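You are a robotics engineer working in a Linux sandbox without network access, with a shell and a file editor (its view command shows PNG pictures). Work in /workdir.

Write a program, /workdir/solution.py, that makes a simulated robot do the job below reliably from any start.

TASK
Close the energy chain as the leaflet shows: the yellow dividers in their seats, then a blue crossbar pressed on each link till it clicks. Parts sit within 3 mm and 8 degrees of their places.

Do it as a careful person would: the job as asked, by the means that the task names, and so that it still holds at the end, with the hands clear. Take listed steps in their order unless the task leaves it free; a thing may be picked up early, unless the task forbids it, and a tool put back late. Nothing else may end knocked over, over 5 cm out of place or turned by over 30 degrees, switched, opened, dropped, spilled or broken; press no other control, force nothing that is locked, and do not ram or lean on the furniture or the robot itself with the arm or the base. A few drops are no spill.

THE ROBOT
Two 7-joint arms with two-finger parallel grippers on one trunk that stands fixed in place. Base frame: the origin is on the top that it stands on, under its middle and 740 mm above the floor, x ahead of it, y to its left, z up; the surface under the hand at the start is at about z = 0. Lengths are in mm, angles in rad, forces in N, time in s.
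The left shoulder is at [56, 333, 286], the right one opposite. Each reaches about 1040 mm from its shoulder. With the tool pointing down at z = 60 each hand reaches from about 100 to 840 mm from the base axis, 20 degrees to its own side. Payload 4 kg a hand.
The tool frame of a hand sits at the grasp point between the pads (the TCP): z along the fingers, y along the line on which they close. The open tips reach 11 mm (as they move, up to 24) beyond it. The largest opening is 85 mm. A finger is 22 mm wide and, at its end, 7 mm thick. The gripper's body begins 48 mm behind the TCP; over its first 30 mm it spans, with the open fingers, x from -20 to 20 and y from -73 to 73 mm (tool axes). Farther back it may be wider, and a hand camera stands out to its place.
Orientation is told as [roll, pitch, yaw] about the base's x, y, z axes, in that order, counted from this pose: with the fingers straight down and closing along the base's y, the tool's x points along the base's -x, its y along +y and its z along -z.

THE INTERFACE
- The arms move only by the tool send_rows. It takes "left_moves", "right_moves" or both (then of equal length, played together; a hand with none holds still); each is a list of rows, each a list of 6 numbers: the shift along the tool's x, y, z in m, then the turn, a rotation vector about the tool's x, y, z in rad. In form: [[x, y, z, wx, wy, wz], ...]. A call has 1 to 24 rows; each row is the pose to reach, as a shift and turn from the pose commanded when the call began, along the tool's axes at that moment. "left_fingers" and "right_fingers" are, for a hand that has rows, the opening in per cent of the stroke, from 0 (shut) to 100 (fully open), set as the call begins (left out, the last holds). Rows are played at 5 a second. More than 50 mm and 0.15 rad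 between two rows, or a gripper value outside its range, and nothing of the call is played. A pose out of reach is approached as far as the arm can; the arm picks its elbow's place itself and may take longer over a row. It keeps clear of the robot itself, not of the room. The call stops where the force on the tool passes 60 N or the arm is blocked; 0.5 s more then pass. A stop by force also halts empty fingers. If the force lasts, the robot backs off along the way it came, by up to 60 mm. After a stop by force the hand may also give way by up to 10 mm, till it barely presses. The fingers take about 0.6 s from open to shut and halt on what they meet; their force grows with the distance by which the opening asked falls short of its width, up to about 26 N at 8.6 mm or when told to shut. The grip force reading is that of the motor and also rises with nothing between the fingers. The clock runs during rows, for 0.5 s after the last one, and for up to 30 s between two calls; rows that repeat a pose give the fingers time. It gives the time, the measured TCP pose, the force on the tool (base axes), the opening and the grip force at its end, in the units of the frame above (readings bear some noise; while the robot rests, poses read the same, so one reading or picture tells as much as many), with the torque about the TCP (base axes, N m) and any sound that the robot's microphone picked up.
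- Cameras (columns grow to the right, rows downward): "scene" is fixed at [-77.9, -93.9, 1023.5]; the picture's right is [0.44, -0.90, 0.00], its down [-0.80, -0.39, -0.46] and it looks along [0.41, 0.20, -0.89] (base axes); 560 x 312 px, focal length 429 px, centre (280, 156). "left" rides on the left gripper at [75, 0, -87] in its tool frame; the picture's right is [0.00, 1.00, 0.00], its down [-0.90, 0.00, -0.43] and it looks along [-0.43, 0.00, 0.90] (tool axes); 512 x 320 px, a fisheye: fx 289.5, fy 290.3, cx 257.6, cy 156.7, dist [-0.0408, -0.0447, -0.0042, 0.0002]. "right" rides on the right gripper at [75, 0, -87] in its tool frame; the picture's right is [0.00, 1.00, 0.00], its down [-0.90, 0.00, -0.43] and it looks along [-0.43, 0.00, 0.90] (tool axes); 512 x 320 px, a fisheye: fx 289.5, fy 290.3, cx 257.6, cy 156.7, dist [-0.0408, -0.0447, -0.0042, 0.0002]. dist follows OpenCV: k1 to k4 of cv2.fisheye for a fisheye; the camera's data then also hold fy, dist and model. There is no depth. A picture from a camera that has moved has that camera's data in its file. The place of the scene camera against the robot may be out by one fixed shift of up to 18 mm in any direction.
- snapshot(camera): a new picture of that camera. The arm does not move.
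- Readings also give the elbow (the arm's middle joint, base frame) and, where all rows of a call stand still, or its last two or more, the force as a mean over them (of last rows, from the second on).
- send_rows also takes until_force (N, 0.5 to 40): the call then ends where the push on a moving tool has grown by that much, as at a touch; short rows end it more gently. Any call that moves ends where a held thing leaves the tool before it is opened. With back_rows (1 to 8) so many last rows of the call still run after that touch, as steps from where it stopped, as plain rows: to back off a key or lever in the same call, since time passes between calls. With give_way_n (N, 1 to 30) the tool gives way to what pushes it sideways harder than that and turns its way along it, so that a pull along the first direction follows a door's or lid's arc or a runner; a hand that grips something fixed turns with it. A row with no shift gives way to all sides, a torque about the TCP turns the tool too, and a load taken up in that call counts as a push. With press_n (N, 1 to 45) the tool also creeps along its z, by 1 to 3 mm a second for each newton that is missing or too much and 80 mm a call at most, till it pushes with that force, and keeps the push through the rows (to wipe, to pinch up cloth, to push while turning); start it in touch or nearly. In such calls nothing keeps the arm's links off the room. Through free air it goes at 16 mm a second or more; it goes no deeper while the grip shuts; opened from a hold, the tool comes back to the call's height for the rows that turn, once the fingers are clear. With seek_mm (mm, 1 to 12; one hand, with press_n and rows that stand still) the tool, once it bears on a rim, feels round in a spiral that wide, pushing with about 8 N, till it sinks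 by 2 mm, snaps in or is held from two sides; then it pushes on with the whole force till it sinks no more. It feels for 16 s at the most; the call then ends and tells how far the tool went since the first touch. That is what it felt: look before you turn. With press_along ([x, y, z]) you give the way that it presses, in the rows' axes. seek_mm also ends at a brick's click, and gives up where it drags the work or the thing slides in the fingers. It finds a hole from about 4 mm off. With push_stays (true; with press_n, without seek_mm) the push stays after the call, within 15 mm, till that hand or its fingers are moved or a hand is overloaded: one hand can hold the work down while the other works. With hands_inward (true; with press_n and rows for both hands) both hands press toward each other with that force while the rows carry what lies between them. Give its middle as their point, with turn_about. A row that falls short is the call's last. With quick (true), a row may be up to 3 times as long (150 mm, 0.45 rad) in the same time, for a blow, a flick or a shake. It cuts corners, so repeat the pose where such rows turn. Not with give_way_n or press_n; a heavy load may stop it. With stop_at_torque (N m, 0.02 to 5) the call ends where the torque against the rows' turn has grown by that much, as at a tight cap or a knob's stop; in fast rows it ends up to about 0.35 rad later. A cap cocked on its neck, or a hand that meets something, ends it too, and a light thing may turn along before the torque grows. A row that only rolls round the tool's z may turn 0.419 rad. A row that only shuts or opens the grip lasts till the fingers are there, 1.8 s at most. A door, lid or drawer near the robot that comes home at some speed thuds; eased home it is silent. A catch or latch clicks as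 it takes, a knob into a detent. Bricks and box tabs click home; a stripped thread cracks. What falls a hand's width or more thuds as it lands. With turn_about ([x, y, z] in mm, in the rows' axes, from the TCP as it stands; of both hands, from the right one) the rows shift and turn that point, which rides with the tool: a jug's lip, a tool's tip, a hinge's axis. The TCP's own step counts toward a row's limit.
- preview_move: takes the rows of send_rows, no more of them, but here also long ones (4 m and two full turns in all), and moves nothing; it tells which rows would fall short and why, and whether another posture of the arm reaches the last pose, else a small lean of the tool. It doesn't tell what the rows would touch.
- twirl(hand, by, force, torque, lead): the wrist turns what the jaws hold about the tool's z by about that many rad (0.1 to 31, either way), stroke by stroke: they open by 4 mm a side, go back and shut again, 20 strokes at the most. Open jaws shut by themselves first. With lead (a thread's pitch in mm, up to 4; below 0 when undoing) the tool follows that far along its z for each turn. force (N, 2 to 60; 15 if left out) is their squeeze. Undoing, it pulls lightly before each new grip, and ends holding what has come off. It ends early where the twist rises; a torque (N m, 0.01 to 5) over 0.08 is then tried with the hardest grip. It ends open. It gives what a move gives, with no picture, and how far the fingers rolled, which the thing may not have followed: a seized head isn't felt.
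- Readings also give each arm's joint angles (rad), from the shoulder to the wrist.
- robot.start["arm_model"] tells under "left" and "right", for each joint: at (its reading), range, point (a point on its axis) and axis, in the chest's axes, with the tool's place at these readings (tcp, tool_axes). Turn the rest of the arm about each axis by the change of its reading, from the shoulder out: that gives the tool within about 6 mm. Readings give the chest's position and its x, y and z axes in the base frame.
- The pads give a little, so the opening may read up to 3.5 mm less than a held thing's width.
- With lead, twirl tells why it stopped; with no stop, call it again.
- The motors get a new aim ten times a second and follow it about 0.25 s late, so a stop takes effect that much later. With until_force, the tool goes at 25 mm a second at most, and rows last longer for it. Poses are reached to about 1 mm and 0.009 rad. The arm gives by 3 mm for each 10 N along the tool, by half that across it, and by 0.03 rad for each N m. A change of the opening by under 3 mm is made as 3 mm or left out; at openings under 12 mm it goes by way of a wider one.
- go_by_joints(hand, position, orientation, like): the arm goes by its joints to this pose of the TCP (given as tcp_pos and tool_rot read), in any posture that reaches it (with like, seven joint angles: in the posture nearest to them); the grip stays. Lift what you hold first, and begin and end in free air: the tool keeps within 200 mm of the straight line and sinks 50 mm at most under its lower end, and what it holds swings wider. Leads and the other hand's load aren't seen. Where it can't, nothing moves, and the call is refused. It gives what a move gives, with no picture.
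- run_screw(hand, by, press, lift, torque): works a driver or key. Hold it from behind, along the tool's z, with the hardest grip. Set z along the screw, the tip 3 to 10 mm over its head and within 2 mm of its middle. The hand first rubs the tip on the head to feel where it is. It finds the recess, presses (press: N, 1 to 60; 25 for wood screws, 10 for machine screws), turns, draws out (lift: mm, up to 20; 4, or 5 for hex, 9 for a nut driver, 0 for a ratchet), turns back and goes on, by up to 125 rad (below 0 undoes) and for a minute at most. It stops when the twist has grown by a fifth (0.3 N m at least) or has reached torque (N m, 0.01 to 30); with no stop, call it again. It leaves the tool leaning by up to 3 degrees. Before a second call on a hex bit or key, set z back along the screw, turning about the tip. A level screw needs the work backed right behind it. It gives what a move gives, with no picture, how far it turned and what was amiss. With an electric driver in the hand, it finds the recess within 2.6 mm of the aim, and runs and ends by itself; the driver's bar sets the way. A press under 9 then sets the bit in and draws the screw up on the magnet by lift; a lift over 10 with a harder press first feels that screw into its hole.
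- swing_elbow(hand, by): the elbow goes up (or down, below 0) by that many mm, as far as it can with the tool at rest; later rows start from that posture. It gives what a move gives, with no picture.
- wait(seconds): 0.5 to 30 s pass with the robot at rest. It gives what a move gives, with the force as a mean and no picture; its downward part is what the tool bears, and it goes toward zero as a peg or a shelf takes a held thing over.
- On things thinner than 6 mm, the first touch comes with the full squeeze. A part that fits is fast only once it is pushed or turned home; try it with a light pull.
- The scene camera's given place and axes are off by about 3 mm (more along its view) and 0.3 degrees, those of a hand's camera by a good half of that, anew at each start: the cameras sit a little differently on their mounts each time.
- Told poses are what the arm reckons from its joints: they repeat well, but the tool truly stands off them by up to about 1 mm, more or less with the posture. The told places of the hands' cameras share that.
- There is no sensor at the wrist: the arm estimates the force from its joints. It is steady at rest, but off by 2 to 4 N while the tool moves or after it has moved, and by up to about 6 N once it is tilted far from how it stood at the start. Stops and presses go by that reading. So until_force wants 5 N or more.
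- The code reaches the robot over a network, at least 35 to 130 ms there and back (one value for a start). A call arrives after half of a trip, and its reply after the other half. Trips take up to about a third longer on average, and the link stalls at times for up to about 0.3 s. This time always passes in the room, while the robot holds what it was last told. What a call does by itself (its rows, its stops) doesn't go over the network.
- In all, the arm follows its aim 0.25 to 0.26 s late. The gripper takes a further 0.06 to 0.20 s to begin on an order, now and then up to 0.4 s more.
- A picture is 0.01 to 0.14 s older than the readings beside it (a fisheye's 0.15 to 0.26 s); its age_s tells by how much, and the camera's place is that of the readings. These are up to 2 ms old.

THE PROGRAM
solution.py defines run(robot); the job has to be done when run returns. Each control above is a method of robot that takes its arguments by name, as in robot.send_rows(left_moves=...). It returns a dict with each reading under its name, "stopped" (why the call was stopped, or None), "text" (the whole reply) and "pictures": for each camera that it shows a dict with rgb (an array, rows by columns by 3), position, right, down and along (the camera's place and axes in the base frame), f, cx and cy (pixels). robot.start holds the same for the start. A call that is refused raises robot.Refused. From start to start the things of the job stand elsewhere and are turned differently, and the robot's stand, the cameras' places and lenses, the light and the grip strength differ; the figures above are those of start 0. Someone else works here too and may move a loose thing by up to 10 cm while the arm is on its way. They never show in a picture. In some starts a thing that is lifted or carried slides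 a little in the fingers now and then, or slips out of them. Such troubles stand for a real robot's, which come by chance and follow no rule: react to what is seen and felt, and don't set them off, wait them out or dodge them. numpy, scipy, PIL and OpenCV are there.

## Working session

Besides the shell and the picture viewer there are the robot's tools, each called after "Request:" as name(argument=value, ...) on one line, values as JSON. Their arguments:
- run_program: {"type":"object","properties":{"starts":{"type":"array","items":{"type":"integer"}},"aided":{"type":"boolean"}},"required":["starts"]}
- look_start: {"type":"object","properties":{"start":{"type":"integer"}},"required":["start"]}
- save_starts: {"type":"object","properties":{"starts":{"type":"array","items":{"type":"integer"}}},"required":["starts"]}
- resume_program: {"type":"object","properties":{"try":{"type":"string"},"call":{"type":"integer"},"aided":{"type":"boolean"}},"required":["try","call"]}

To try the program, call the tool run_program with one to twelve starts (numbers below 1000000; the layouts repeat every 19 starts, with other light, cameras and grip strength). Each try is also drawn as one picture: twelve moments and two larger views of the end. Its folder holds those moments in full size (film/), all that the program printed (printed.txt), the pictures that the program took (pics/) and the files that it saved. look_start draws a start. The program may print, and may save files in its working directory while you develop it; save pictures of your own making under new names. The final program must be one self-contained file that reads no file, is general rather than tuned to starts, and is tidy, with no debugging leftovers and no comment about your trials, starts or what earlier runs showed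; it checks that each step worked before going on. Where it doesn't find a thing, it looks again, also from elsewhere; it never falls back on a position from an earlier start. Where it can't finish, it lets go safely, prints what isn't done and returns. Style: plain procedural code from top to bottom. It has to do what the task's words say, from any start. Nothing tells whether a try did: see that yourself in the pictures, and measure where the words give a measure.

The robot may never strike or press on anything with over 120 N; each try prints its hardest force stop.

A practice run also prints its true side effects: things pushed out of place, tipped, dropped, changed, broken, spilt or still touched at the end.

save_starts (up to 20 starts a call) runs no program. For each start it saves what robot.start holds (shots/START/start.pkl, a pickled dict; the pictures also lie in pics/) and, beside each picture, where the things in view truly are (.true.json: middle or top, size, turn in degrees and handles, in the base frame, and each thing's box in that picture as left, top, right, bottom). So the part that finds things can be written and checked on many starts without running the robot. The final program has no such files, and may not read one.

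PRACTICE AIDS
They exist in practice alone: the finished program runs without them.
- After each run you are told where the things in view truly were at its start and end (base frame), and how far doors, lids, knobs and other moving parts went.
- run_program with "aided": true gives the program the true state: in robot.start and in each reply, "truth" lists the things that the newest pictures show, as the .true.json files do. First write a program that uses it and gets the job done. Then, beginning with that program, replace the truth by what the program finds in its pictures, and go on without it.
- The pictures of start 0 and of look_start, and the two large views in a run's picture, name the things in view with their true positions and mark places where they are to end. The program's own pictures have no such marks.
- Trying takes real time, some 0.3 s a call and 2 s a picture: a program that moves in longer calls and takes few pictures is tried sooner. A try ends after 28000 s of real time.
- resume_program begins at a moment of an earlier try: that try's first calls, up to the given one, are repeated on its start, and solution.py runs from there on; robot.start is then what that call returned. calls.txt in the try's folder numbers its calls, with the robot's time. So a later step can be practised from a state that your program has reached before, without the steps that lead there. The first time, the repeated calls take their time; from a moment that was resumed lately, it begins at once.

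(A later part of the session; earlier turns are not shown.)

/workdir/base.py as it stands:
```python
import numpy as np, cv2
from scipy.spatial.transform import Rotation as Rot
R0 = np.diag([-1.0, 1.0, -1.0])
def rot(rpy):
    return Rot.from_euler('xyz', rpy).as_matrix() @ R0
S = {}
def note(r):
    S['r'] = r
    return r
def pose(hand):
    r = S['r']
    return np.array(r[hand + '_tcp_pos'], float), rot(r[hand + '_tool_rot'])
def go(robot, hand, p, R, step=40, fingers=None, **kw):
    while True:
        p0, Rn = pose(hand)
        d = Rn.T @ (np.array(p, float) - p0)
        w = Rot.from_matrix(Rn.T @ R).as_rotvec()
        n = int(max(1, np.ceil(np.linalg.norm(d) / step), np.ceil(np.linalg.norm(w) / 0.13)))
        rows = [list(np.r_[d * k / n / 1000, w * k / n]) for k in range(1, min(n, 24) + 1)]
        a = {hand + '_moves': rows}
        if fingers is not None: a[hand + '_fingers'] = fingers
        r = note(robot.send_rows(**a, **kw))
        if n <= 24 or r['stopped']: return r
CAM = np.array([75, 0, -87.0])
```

View /workdir/v/a.png

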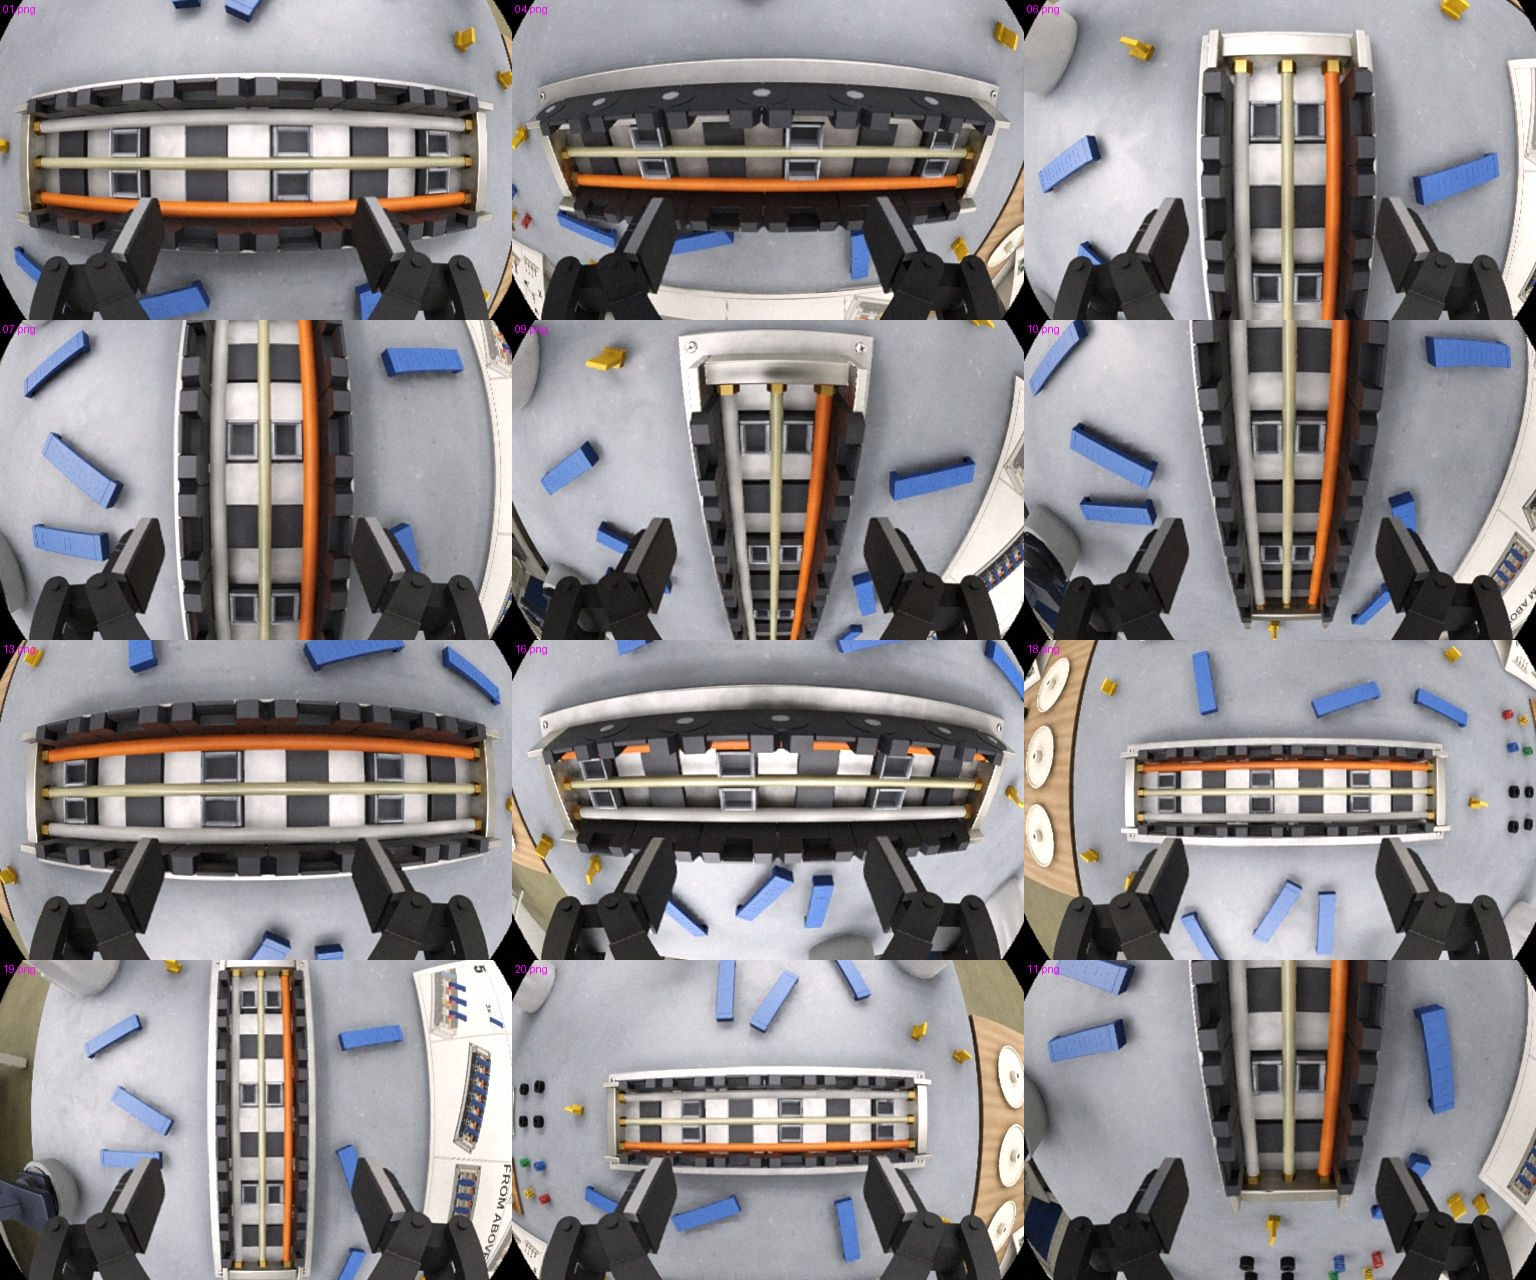

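View /workdir/v/b.png

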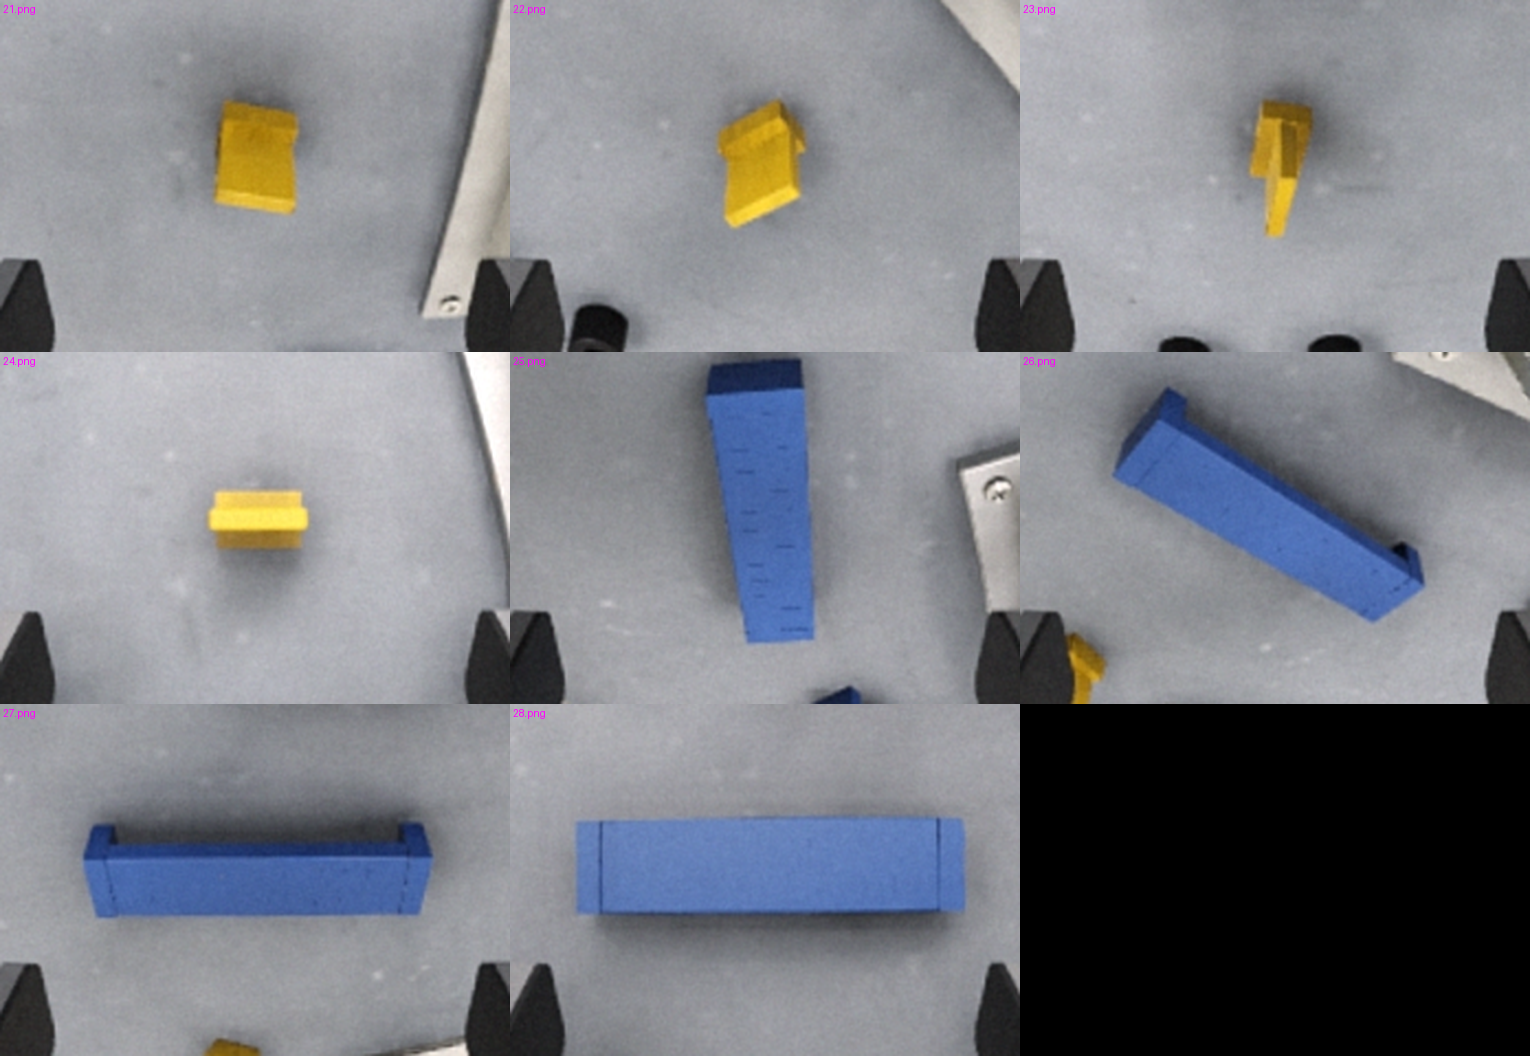

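```bash
cd /workdir; cat > geo.py <<'EOF'
import numpy as np, cv2, pickle
from PIL import Image, ImageDraw
def axes(p): return np.array([p['right'],p['down'],p['along']],float)
def project(p, X):
    q=(np.asarray(X,float)-p['position'])@axes(p).T
    if 'dist' in p:
        r=np.hypot(q[...,0],q[...,1])+1e-9
        th=np.arctan2(r,q[...,2]); k=p['dist']; t2=th*th
        d=th*(1+t2*(k[0]+t2*(k[1]+t2*(k[2]+t2*k[3]))))
        return np.stack([p['cx']+p['f']*d*q[...,0]/r, p['cy']+p['fy']*d*q[...,1]/r],-1)
    return np.stack([p['cx']+p['f']*q[...,0]/q[...,2], p['cy']+p['f']*q[...,1]/q[...,2]],-1)
def rays(p, uv):
    uv=np.asarray(uv,float)
    x=(uv[...,0]-p['cx'])/p['f']; y=(uv[...,1]-p['cy'])/p.get('fy',p['f'])
    if 'dist' in p:
        d=np.hypot(x,y)+1e-9; th=d.copy(); k=p['dist']
        for _ in range(20):
            t2=th*th; th=d/(1+t2*(k[0]+t2*(k[1]+t2*(k[2]+t2*k[3]))))
        q=np.stack([np.sin(th)*x/d,np.sin(th)*y/d,np.cos(th)],-1)
    else:
        q=np.stack([x,y,np.ones_like(x)],-1); q/=np.linalg.norm(q,axis=-1,keepdims=True)
    return q@axes(p)
def ortho(p, o, eu, ev, ur, vr, s=4):
    u=np.arange(ur[0],ur[1],1/s); v=np.arange(vr[0],vr[1],1/s)
    X=np.array(o)+u[None,:,None]*np.array(eu)+v[:,None,None]*np.array(ev)
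    uv=project(p,X).astype(np.float32)
    return cv2.remap(p['rgb'],uv[...,0],uv[...,1],cv2.INTER_CUBIC)
def grid(im, ur, vr, s, step=10, gamma=0.7):
    im=(255*(im/255.)**gamma).astype(np.uint8)
    I=Image.fromarray(im); d=ImageDraw.Draw(I)
    for u in range(int(np.ceil(ur[0]/step))*step,int(ur[1]),step):
        d.line([((u-ur[0])*s,0),((u-ur[0])*s,6)],fill=(255,0,0)); d.text(((u-ur[0])*s+2,6),str(u),fill=(255,0,0))
        for v in range(int(np.ceil(vr[0]/step))*step,int(vr[1]),step):
            x,y=(u-ur[0])*s,(v-vr[0])*s; d.ellipse([x-1,y-1,x+1,y+1],fill=(255,0,0))
    for v in range(int(np.ceil(vr[0]/step))*step,int(vr[1]),step):
        d.text((2,(v-vr[0])*s-4),str(v),fill=(255,0,0))
    return np.array(I)
EOF
python3 -c "
from geo import *
sh=[s[0] for s in pickle.load(open('runs/004_start0/shots.pkl','rb'))]
# plane sweep for heights
ur,vr,s=(-60,280),(240,370),2
Z=np.arange(-2,62,1.0)
cost=[]
for z in Z:
    ims=np.array([cv2.cvtColor(ortho(sh[i],[0,0,z],[0,1,0],[1,0,0],ur,vr,s),cv2.COLOR_RGB2GRAY) for i in (0,1,2,12,13,14,18,20)]).astype(np.float32)
    ims=np.log(ims+10)
    g=np.array([i-cv2.GaussianBlur(i,(0,0),4) for i in ims])
    m=np.median(g,0); c=np.sort(np.abs(g-m),0)[:6].mean(0)
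    cost.append(cv2.GaussianBlur(c,(0,0),3)/ (cv2.GaussianBlur(np.abs(m),(0,0),3)+0.01))
cost=np.array(cost); zz=Z[cost.argmin(0)]
import matplotlib; matplotlib.use('Agg'); import matplotlib.pyplot as plt
plt.figure(figsize=(16,6)); plt.imshow(zz,extent=(ur[0],ur[1],vr[1],vr[0]),cmap='nipy_spectral'); plt.colorbar(); plt.tight_layout(); plt.savefig('v/a.png')
"
```

```text
Traceback (most recent call last):
  File "<string>", line 15, in <module>
    import matplotlib; matplotlib.use('Agg'); import matplotlib.pyplot as plt
    ^^^^^^^^^^^^^^^^^
ModuleNotFoundError: No module named 'matplotlib'
```

View /workdir/v/a.png

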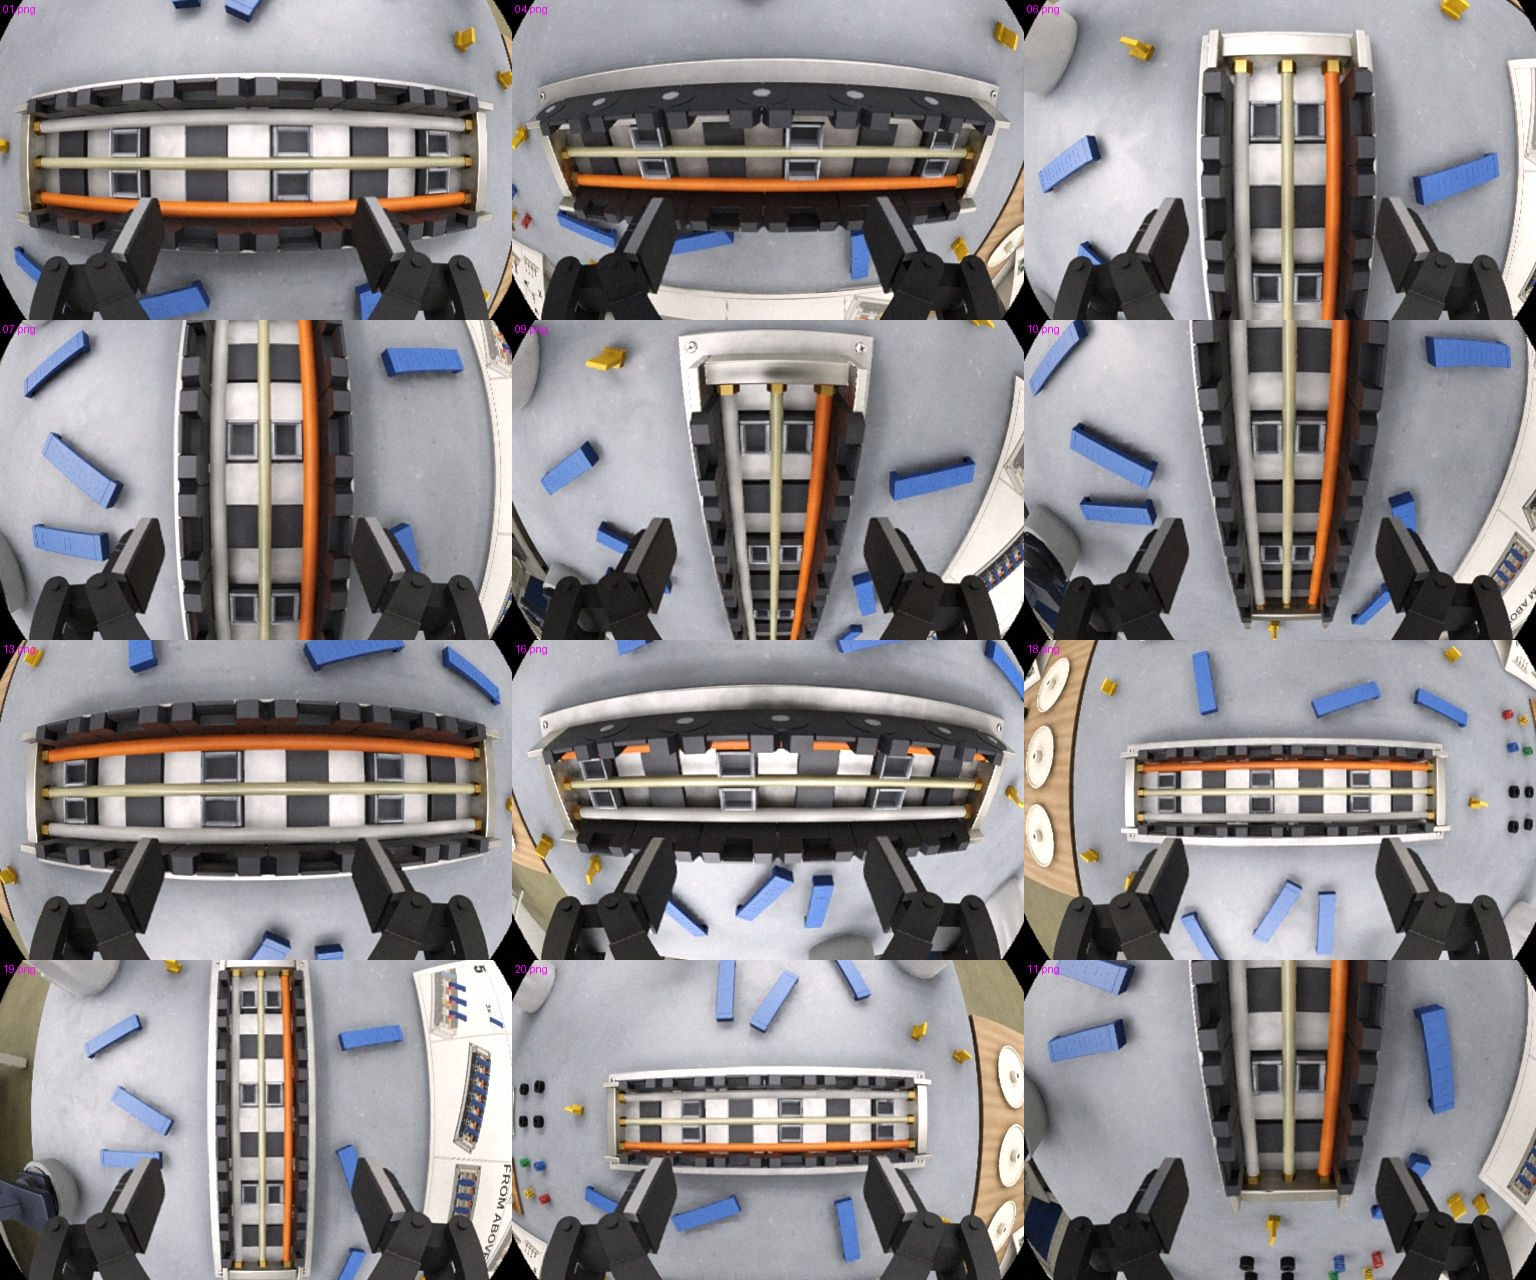

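```bash
cd /workdir; python3 -c "
from geo import *
sh=[s[0] for s in pickle.load(open('runs/004_start0/shots.pkl','rb'))]
ur,vr,s=(60,290),(245,365),6
# top view at z=20 from above y=220, and wall side view
a=grid(ortho(sh[0],[0,0,20],[0,1,0],[1,0,0],ur,vr,s),ur,vr,s)
b=grid(ortho(sh[3],[261,0,0],[0,1,0],[0,0,-1],ur,(-70,20),s),ur,(-70,20),s)
Image.fromarray(np.vstack([a,b])).save('v/a.png')
"
```

```text
(no output)
```

View /workdir/v/a.png

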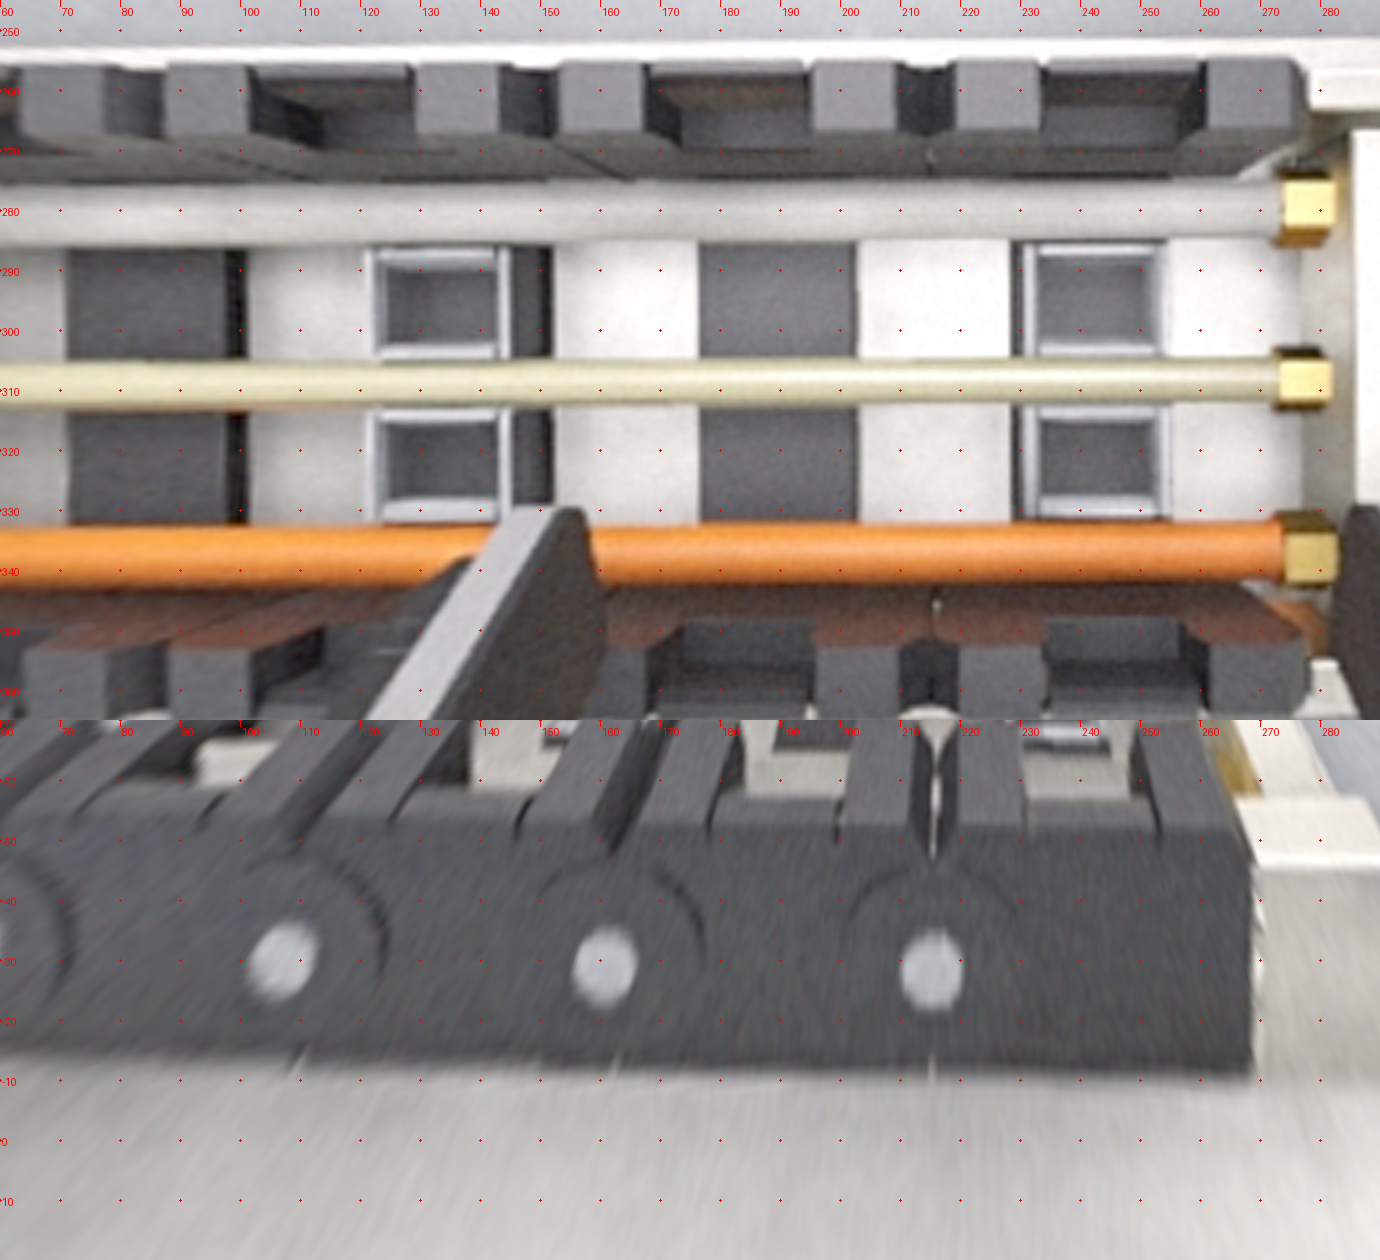

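```bash
cd /workdir; python3 -c "
import pickle, numpy as np
from base import rot
for i in range(19):
    s=pickle.load(open(f'shots/{i}/start.pkl','rb'))
    o=[]
    for h in ('left','right'):
        p=s['pictures'][h]; R=rot(s[h+'_tool_rot'])
        o.append(str(np.round(R.T@(p['position']-s[h+'_tcp_pos']),1))+str(np.round(R.T@p['along'],3))+' %s %s %s %s'%(p['f'],p['cx'],p['cy'],p['rgb'].shape[:2]))
    print(i,*o, s['pictures']['scene']['position'], s['pictures']['scene']['f'])
"
python3 -c "
from geo import *
sh=[s[0] for s in pickle.load(open('runs/004_start0/shots.pkl','rb'))]
ur,vr,s=(255,362),(150,290),7
a=grid(ortho(sh[6],[0,0,49],[1,0,0],[0,1,0],ur,vr,s),ur,vr,s,gamma=0.55)
b=grid(ortho(sh[10],[0,0,49],[1,0,0],[0,1,0],ur,(40,180),s),ur,(40,180),s,gamma=0.55)
Image.fromarray(np.hstack([a,b])).save('v/a.png')
"
```

```text
0 [ 74.4   0.6 -86. ][-0.43   0.     0.903] 289.5 257.6 156.7 (320, 512) [ 75.5   0.2 -86.8][-0.431  0.001  0.902] 289.5 257.6 156.7 (320, 512) [ -77.9  -93.9 1023.5] 428.6
1 [ 74.8   1.2 -86. ][-0.429  0.003  0.903] 289.5 257.6 156.7 (320, 512) [ 75.6   0.7 -86.2][-0.427  0.001  0.904] 289.5 257.6 156.7 (320, 512) [  44.   390.3 1023. ] 408.0
2 [ 75.9   0.8 -86.3][-0.429  0.     0.903] 289.5 257.6 156.7 (320, 512) [ 75.8  -0.  -86.2][-0.431 -0.001  0.903] 289.5 257.6 156.7 (320, 512) [-161.4 -279.5  732. ] 348.9
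3 [ 74.3  -0.6 -86.3][-0.431  0.     0.902] 289.5 257.6 156.7 (320, 512) [ 74.6   0.2 -86.6][-0.431  0.     0.902] 289.5 257.6 156.7 (320, 512) [  60.1   76.2 1069.5] 348.1
4 [ 75.8   0.9 -85.9][-0.431 -0.001  0.902] 289.5 257.6 156.7 (320, 512) [ 76.1  -0.4 -86.3][-0.431 -0.001  0.902] 289.5 257.6 156.7 (320, 512) [ 34.2 929.8 758.6] 319.2
5 [ 73.9   0.4 -86.3][-0.431  0.002  0.902] 289.5 257.6 156.7 (320, 512) [ 75.2   0.9 -86.5][-0.432  0.002  0.902] 289.5 257.6 156.7 (320, 512) [  23.5   97.1 1071.8] 302.6
6 [ 74.1  -0.  -86.1][-0.431  0.     0.902] 289.5 257.6 156.7 (320, 512) [ 74.4   0.4 -86.3][-0.43   0.001  0.903] 289.5 257.6 156.7 (320, 512) [  76.    -7.2 1067.2] 344.8
7 [ 74.4  -1.2 -85.9][-0.43  -0.001  0.903] 289.5 257.6 156.7 (320, 512) [ 74.2  -0.2 -86.3][-0.431 -0.001  0.902] 289.5 257.6 156.7 (320, 512) [-233.5  461.1 1393.7] 428.6
8 [ 75.5  -0.9 -86.1][-0.431 -0.001  0.902] 289.5 257.6 156.7 (320, 512) [ 74.7  -0.7 -86.5][-0.431 -0.001  0.902] 289.5 257.6 156.7 (320, 512) [ -22.8  148.4 1107.5] 375.6
9 [ 74.4   0.6 -86.5][-0.43   0.002  0.903] 289.5 257.6 156.7 (320, 512) [ 74.8   0.6 -86.7][-0.429  0.001  0.903] 289.5 257.6 156.7 (320, 512) [-38.   -8.1 994.9] 280.4
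10 [ 75.6   0.9 -86.3][-0.43   0.     0.903] 289.5 257.6 156.7 (320, 512) [ 76.   -0.2 -86.6][-0.43   0.     0.903] 289.5 257.6 156.7 (320, 512) [ -39.4  -44.3 1039. ] 366.0
11 [ 75.9  -0.8 -85.4][-0.43   0.001  0.903] 289.5 257.6 156.7 (320, 512) [ 74.8  -0.9 -86.2][-0.43  -0.     0.903] 289.5 257.6 156.7 (320, 512) [  19.3  125.9 1003.6] 390.8
12 [ 74.4   0.6 -85.9][-0.429 -0.001  0.903] 289.5 257.6 156.7 (320, 512) [ 75.4   0.5 -86.1][-0.429 -0.001  0.903] 289.5 257.6 156.7 (320, 512) [ -26.9   27.6 1038. ] 309.5
13 [ 75.1  -1.2 -86.3][-0.429 -0.     0.903] 289.5 257.6 156.7 (320, 512) [ 74.3  -0.6 -86.4][-0.43   0.001  0.903] 289.5 257.6 156.7 (320, 512) [ 12.8 -41.6 958. ] 364.1
14 [ 74.    1.3 -86.1][-0.429  0.001  0.903] 289.5 257.6 156.7 (320, 512) [ 75.6   1.  -86.2][-0.431 -0.     0.903] 289.5 257.6 156.7 (320, 512) [  37.3   10.1 1065.4] 387.6
15 [ 73.8  -0.6 -85.9][-0.43  -0.     0.903] 289.5 257.6 156.7 (320, 512) [ 74.1   0.7 -86.3][-0.428 -0.001  0.904] 289.5 257.6 156.7 (320, 512) [ -50.1  141.5 1028. ] 373.8
16 [ 76.1  -0.  -86.4][-0.431 -0.001  0.902] 289.5 257.6 156.7 (320, 512) [ 75.4  -0.3 -86.4][-0.43  -0.     0.903] 289.5 257.6 156.7 (320, 512) [-128.9 -335.5  826.6] 401.5
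17 [ 75.9  -0.1 -86.3][-0.428  0.001  0.904] 289.5 257.6 156.7 (320, 512) [ 75.4  -0.4 -86.4][-0.429  0.001  0.903] 289.5 257.6 156.7 (320, 512) [-149.1  115.7 1035.3] 368.4
18 [ 74.4   0.9 -86.2][-0.43  -0.001  0.903] 289.5 257.6 156.7 (320, 512) [ 75.3   0.5 -86.4][-0.43  -0.     0.903] 289.5 257.6 156.7 (320, 512) [-16.7  73.8 997.3] 357.4
```

View /workdir/v/a.png

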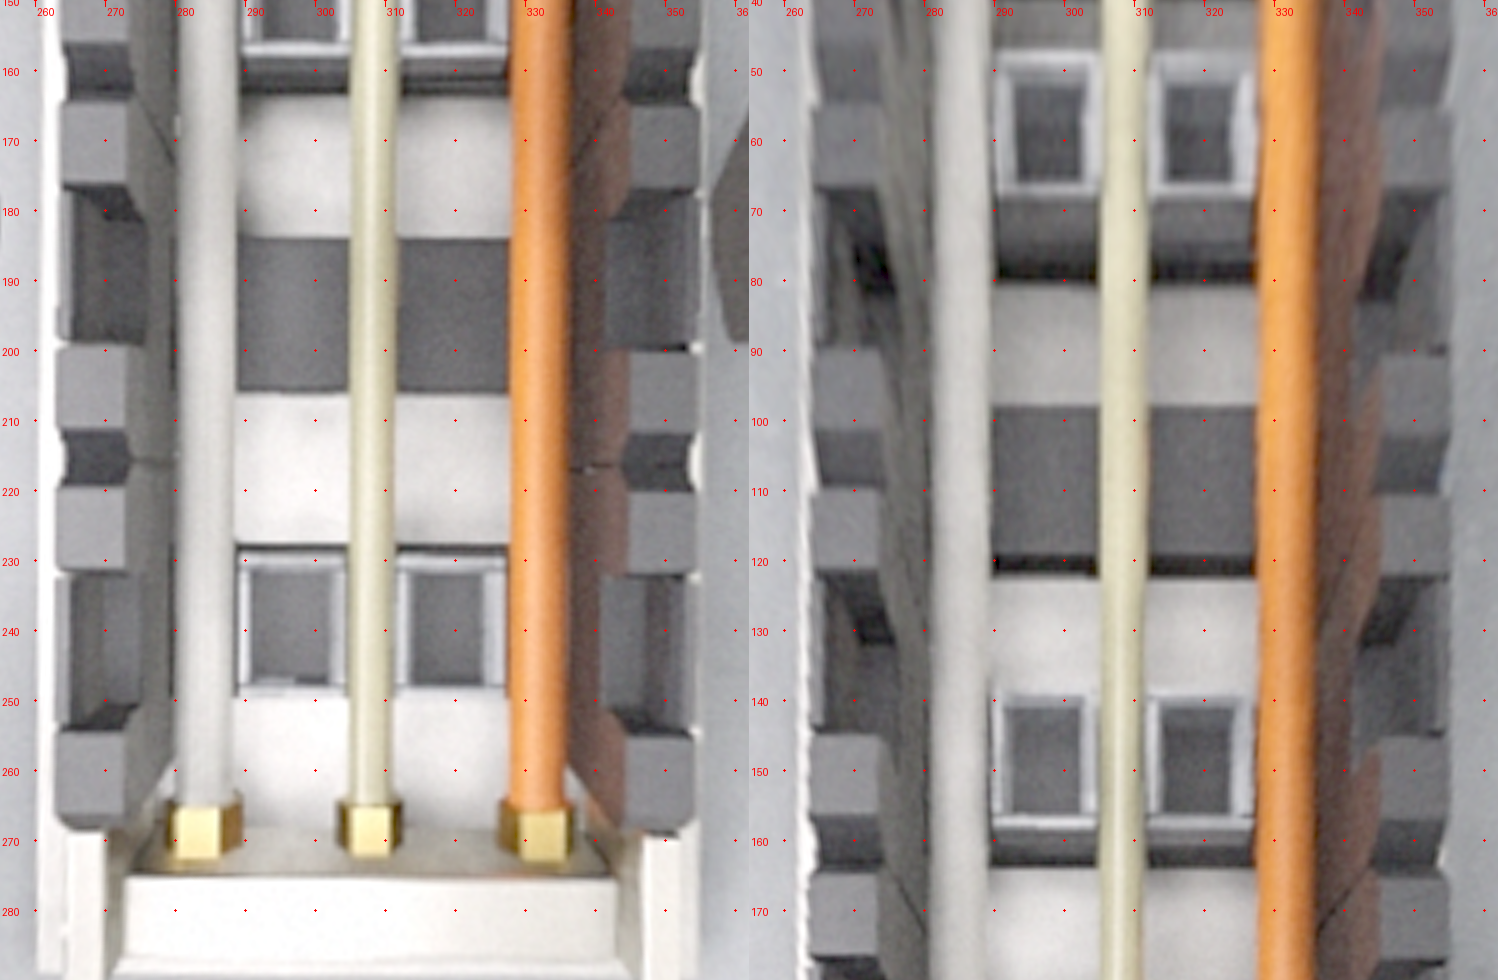

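```bash
cd /workdir; cat > calib.py <<'EOF'
from geo import *
from base import rot
from scipy.spatial.transform import Rotation as Rot
from scipy.optimize import least_squares
from scipy.ndimage import map_coordinates
import sys
raw=pickle.load(open('runs/004_start0/shots.pkl','rb'))[:21]
P0=dict(cx=308.2,cy=105.3,psi=0,P=55,zp=8,zf=12,hl=14,zc=22,bo=28,ro=5,rm=4,rg=5,bg=28,zw=49,wi=35.5,wo=45.5,pk=11,tb=23.5,
  sb=14,sa=11.7,sw=8.7,zs=20,pw=60,pl=195,ia=9.5,iw=6.5,zi=18,zb=12,bias=0,zco=22,zcg=22)
names=list(P0)
def model(m,C):
    # returns points, tangents, polarity dir (bright side), tag
    X=[];T=[];B=[];tag=[]
    def seg(p,q,n,bright,t):
        p=np.array(p,float);q=np.array(q,float)
        for s in (np.arange(n)+0.5)/n:
            X.append(p+(q-p)*s);T.append((q-p)/np.linalg.norm(q-p));B.append(bright);tag.append(t)
    for i in range(6):
        y=(2.5-i)*m['P']; y0=(2.5-i)*55
        for sg in(-1,1):
            near=(C[1]-(y0+sg*14))*sg>0
            if near or i%2 or abs(C[1]-(y0+sg*14))<20:
              for x0,x1 in((-20,-7),(7,20)):
                z=m['zp'] if near else m['zf']
                seg([x0,y+sg*m['hl'],z],[x1,y+sg*m['hl'],z],5,[0,sg,0],'strip%d'%near)
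            for sx in(-1,1):
                # wall top edges along the pocket (far edges give contrast)
                seg([sx*37,y+sg*m['pk'],m['zw']],[sx*42,y+sg*m['pk'],m['zw']],3,[0,sg,0],'pk')
                if abs(y0+sg*23)<155: seg([sx*37,y+sg*m['tb'],m['zw']],[sx*44,y+sg*m['tb'],m['zw']],3,[0,-sg,0],'tb')
                if (C[0]-sx*45)*sx<0: seg([sx*m['wo'],y+sg*13,m['zw']],[sx*m['wo'],y+sg*22,m['zw']],3,[sx,0,0],'wo')
                if (C[0]-sx*35)*sx>0: seg([sx*m['wi'],y+sg*13,m['zw']],[sx*m['wi'],y+sg*22,m['zw']],3,[-sx,0,0],'wi')
                else: seg([sx*m['wi'],y+sg*13,m['zw']],[sx*m['wi'],y+sg*22,m['zw']],3,[sx,0,0],'wi2')
                if i%2==0:
                    if near: seg([sx*m['sb']-5,y+sg*m['sa'],m['zs']],[sx*m['sb']+5,y+sg*m['sa'],m['zs']],4,[0,-sg,0],'sa')
                    seg([sx*m['sb']-4,y+sg*m['ia'],m['zi']],[sx*m['sb']+4,y+sg*m['ia'],m['zi']],4,[0,sg,0],'ia')
                    seg([sx*m['sb']+sg*m['iw'],y-6,m['zi']],[sx*m['sb']+sg*m['iw'],y+6,m['zi']],4,[sg,0,0],'iw')
        if i%2:
            for b,r,z,t in((m['bo'],m['ro'],m['zco'],'or'),(0,m['rm'],m['zc'],'mid'),(-m['bg'],m['rg'],m['zcg'],'grey')):
                v=np.array([b-C[0],z-C[2]]);v/=np.linalg.norm(v)
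                for sg in(-1,1):
                    n=np.array([-v[1],0,v[0]])*sg
                    seg(np.array([b,y-9,z])+r*n,np.array([b,y+9,z])+r*n,4,-n,t)
    for sx in(-1,1):
        if (C[0]-sx*60)*sx<0: seg([sx*m['pw'],-150,m['zp']],[sx*m['pw'],150,m['zp']],20,[-sx,0,0],'pw')
    return np.array(X),np.array(T),np.array(B,float),np.array(tag)
def boxes(m):
    b=[]
    for sx in(-1,1):
        lo,hi=sorted((sx*35.8,sx*45.2)); b.append(([lo,-165,8],[hi,165,m['zw']-0.4]))
    for x,r in((28,4.5),(0,3.5),(-28,4.5)): b.append(([x-r,-170,m['zc']-r*.6],[x+r,170,m['zc']+r*.6]))
    return np.array(b,float)
def visible(X,C,bx):
    d=C-X; d/=np.linalg.norm(d,axis=1,keepdims=True); o=X+d*0.3
    t0=(bx[None,:,0]-o[:,None])/d[:,None];t1=(bx[None,:,1]-o[:,None])/d[:,None]
    tn=np.minimum(t0,t1).max(2);tf=np.maximum(t0,t1).min(2)
    return ~((tf>tn)&(tn>0.5)).any(1)
def cams(he,dv):
    out=[]
    for k,(p,tp,tr) in enumerate(raw):
        R=rot(tr); A=axes(p)
        dR=Rot.from_rotvec(R@he[3:]/1000+dv[k,3:]/1000).as_matrix()
        q=dict(p); A=A@dR.T; q['right'],q['down'],q['along']=A
        q['position']=p['position']+R@he[:3]+dv[k,:3]; out.append(q)
    return out
def frame(m): return Rot.from_euler('z',m['psi']/1000).as_matrix(),np.array([m['cx'],m['cy'],0])
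def unpack(x):
    return dict(zip(names,x)),x[len(names):len(names)+6],x[len(names)+6:].reshape(-1,6)
x0=np.r_[[P0[n] for n in names],np.zeros(6+6*len(raw))].astype(float);x=x0.copy()
G=[cv2.GaussianBlur(cv2.cvtColor(r[0]['rgb'],cv2.COLOR_RGB2GRAY).astype(np.float32),(0,0),0.6) for r in raw]
fm=np.zeros((320,512),np.uint8)
cv2.fillPoly(fm,[np.array([[135,192],[165,192],[172,250],[150,320],[20,320],[25,250],[100,245]]),np.array([[385,192],[350,192],[345,250],[365,320],[495,320],[490,250],[415,245]])],1)
Cs=None
for it,rng in enumerate((4,3,2.5,2,1.5,1.5)):
    m,he,dv=unpack(x);cs=cams(he,dv);Rm,o=frame(m);obs=[]
    Cs=[Rm.T@(c['position']-o) for c in cs]
    for k,c in enumerate(cs):
        X,T,B,tag=model(m,Cs[k])
        uv=project(c,X@Rm.T+o);t=project(c,(X+0.1*T)@Rm.T+o)-uv;b=project(c,(X+0.1*B)@Rm.T+o)-uv
        n=np.c_[-t[:,1],t[:,0]];n/=np.linalg.norm(n,axis=1,keepdims=True);n*=np.sign((n*b).sum(1))[:,None]
        ok=visible(X,Cs[k],boxes(m))&(uv[:,0]>15)&(uv[:,0]<497)&(uv[:,1]>8)&(uv[:,1]<312)
        ok&=fm[np.clip(uv[:,1],0,319).astype(int),np.clip(uv[:,0],0,511).astype(int)]==0
        s=np.arange(-rng-.5,rng+.51,0.1);tt=np.c_[n[:,1],-n[:,0]]
        pr=0
        for j in(-1,0,1):
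            pts=uv[:,None]+s[None,:,None]*n[:,None]+j*tt[:,None]
            pr=pr+map_coordinates(G[k],[pts[...,1],pts[...,0]],order=3,mode='nearest')/3
        g=pr[:,10:]-pr[:,:-10];j=g.argmax(1);st=g.max(1)
        ok&=(j>0)&(j<g.shape[1]-1)&(st>4)
        obs.append((ok,uv+n*s[5:-5][j][:,None],n,np.minimum(st/25,1),tag))
    def res1(m,c,k):
        Rm,o=frame(m);ok,e,n,w,tag=obs[k];X=model(m,Cs[k])[0][ok]
        return (((project(c,X@Rm.T+o)-e[ok])*n[ok]).sum(1)-m['bias']*w[ok])*w[ok]
    def res(x):
        m,he,dv=unpack(x);cs=cams(he,dv)
        return np.concatenate([res1(m,c,k) for k,c in enumerate(cs)])
    sig=np.r_[np.full(len(names),10.),1.5,1.5,1.5,3,3,3,np.tile([.4,.4,.4,1.5,1.5,1.5],len(raw))]
    r=res(x);J=np.zeros((len(r),len(x)));off=np.cumsum([0]+[o_[0].sum() for o_ in obs])
    for j in range(len(names)+6):
        d=x.copy();d[j]+=.01;J[:,j]=(res(d)-r)/.01
    for j in range(6):
        d=x.copy();d[len(names)+6+j::6]+=.01;dr=(res(d)-r)/.01
        for k in range(len(raw)):J[off[k]:off[k+1],len(names)+6+6*k+j]=dr[off[k]:off[k+1]]
    dx=np.zeros(len(x))
    for _ in range(8):
        rr=r+J@dx;w=1/(1+(rr/0.35)**2)/0.5**2
        H=J.T@(J*w[:,None])+np.diag(1/sig**2);dx=-np.linalg.solve(H,J.T@(w*r)+(x-x0)/sig**2)
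    x+=dx;print(it,len(r),np.median(np.abs(rr)))
m,he,dv=unpack(x);sd=np.sqrt(np.diag(np.linalg.inv(H)))
print({k:(round(float(v),2),round(float(s),2)) for (k,v),s in zip(m.items(),sd)});print(np.round(he,2),np.round(sd[len(names):len(names)+6],2));print(np.round(dv,2))
tags=np.concatenate([o_[4][o_[0]] for o_ in obs])
for t in np.unique(tags):print(t,(tags==t).sum(),round(np.median(rr[tags==t]),2),round(np.median(np.abs(rr[tags==t])),2),end=' | ')
pickle.dump((m,cams(he,dv),he),open('calib.pkl','wb'))
EOF
time python3 calib.py
python3 -c "
import pickle,numpy as np,cv2
from PIL import Image
rows=[]
for h in ('left','right'):
  for i in range(19):
    s=pickle.load(open(f'shots/{i}/start.pkl','rb')); rows.append(cv2.resize(np.hstack([s['pictures'][h]['rgb'][190:215,135:170],s['pictures'][h]['rgb'][190:215,347:382]]),None,fx=4,fy=4,interpolation=cv2.INTER_NEAREST))
Image.fromarray(np.hstack([np.vstack(rows[k*7:k*7+7]) for k in range(5)])).save('v/a.png')
"
```

```text
0 8329 0.1666192220386311
1 8507 0.15787101573330584
2 8475 0.15402686985932942
3 8384 0.15554337304783866
4 8022 0.1506264717102741
5 8039 0.14891010466739668
{'cx': (309.22, 0.11), 'cy': (105.39, 0.1), 'psi': (1.2, 0.84), 'P': (54.99, 0.05), 'zp': (5.25, 0.33), 'zf': (11.61, 0.34), 'hl': (13.88, 0.03), 'zc': (20.63, 0.37), 'bo': (28.61, 0.1), 'ro': (4.54, 0.06), 'rm': (3.74, 0.03), 'rg': (4.67, 0.05), 'bg': (28.76, 0.07), 'zw': (48.92, 0.33), 'wi': (35.94, 0.04), 'wo': (45.92, 0.05), 'pk': (11.88, 0.03), 'tb': (23.11, 0.03), 'sb': (12.77, 0.03), 'sa': (12.25, 0.04), 'sw': (8.7, 10.0), 'zs': (19.84, 0.34), 'pw': (60.99, 0.07), 'pl': (195.0, 10.0), 'ia': (10.41, 0.03), 'iw': (6.59, 0.03), 'zi': (20.04, 0.33), 'zb': (12.0, 10.0), 'bias': (0.14, 0.03), 'zco': (17.79, 0.37), 'zcg': (17.6, 0.36)}
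[-0.38  0.    0.29 -2.64 -1.66  3.94] [0.15 0.11 0.36 0.43 0.46 0.86]
[[ 0.02 -0.13  0.27 -0.15 -0.1   0.44]
 [ 0.19 -0.16  0.33  0.22  0.03  0.34]
 [ 0.2   0.08  0.09  0.4  -0.31 -0.52]
 [-0.16 -0.08  0.08 -0.41  0.06 -0.49]
 [ 0.01  0.07 -0.06  0.02 -0.7  -0.35]
 [ 0.07 -0.11 -0.21  0.47 -0.41 -0.79]
 [ 0.18  0.1   0.01  0.23 -1.01 -1.52]
 [ 0.39  0.36 -0.2   0.36 -1.42 -0.59]
 [ 0.5   0.15  0.2   0.48 -1.47 -1.1 ]
 [-0.43 -0.13 -0.01  0.64  0.44  0.8 ]
 [-0.32  0.05 -0.19  0.12 -0.08  0.69]
 [-0.1   0.24 -0.05  0.65  0.16  0.57]
 [-0.15  0.03 -0.07  0.23  0.45  0.58]
 [ 0.07 -0.15 -0.26  0.48  0.02 -0.91]
 [ 0.2  -0.2  -0.18  0.16 -0.44 -1.01]
 [-0.21  0.11 -0.1   1.45  0.99  0.9 ]
 [-0.26 -0.05  0.    1.88 -0.44  0.13]
 [-0.02  0.02  0.02  1.71 -0.77 -0.43]
 [-0.13  0.06  0.11 -0.35  1.07 -0.74]
 [-0.08 -0.29 -0.07  0.07 -0.41 -0.42]
 [ 0.01  0.01  0.3  -0.16 -0.66  0.36]]
grey 214 -0.03 0.22 | ia 766 0.06 0.24 | iw 700 -0.03 0.3 | mid 316 -0.04 0.26 | or 181 -0.02 0.13 | pk 1032 -0.03 0.13 | pw 308 0.04 0.19 | sa 423 0.06 0.16 | strip0 489 0.01 0.14 | strip1 899 -0.03 0.14 | tb 922 -0.01 0.1 | wi 96 0.0 0.17 | wi2 813 0.01 0.11 | wo 880 -0.03 0.15 | 
real	0m29.288s
user	0m29.879s
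sys	0m0.265s
```

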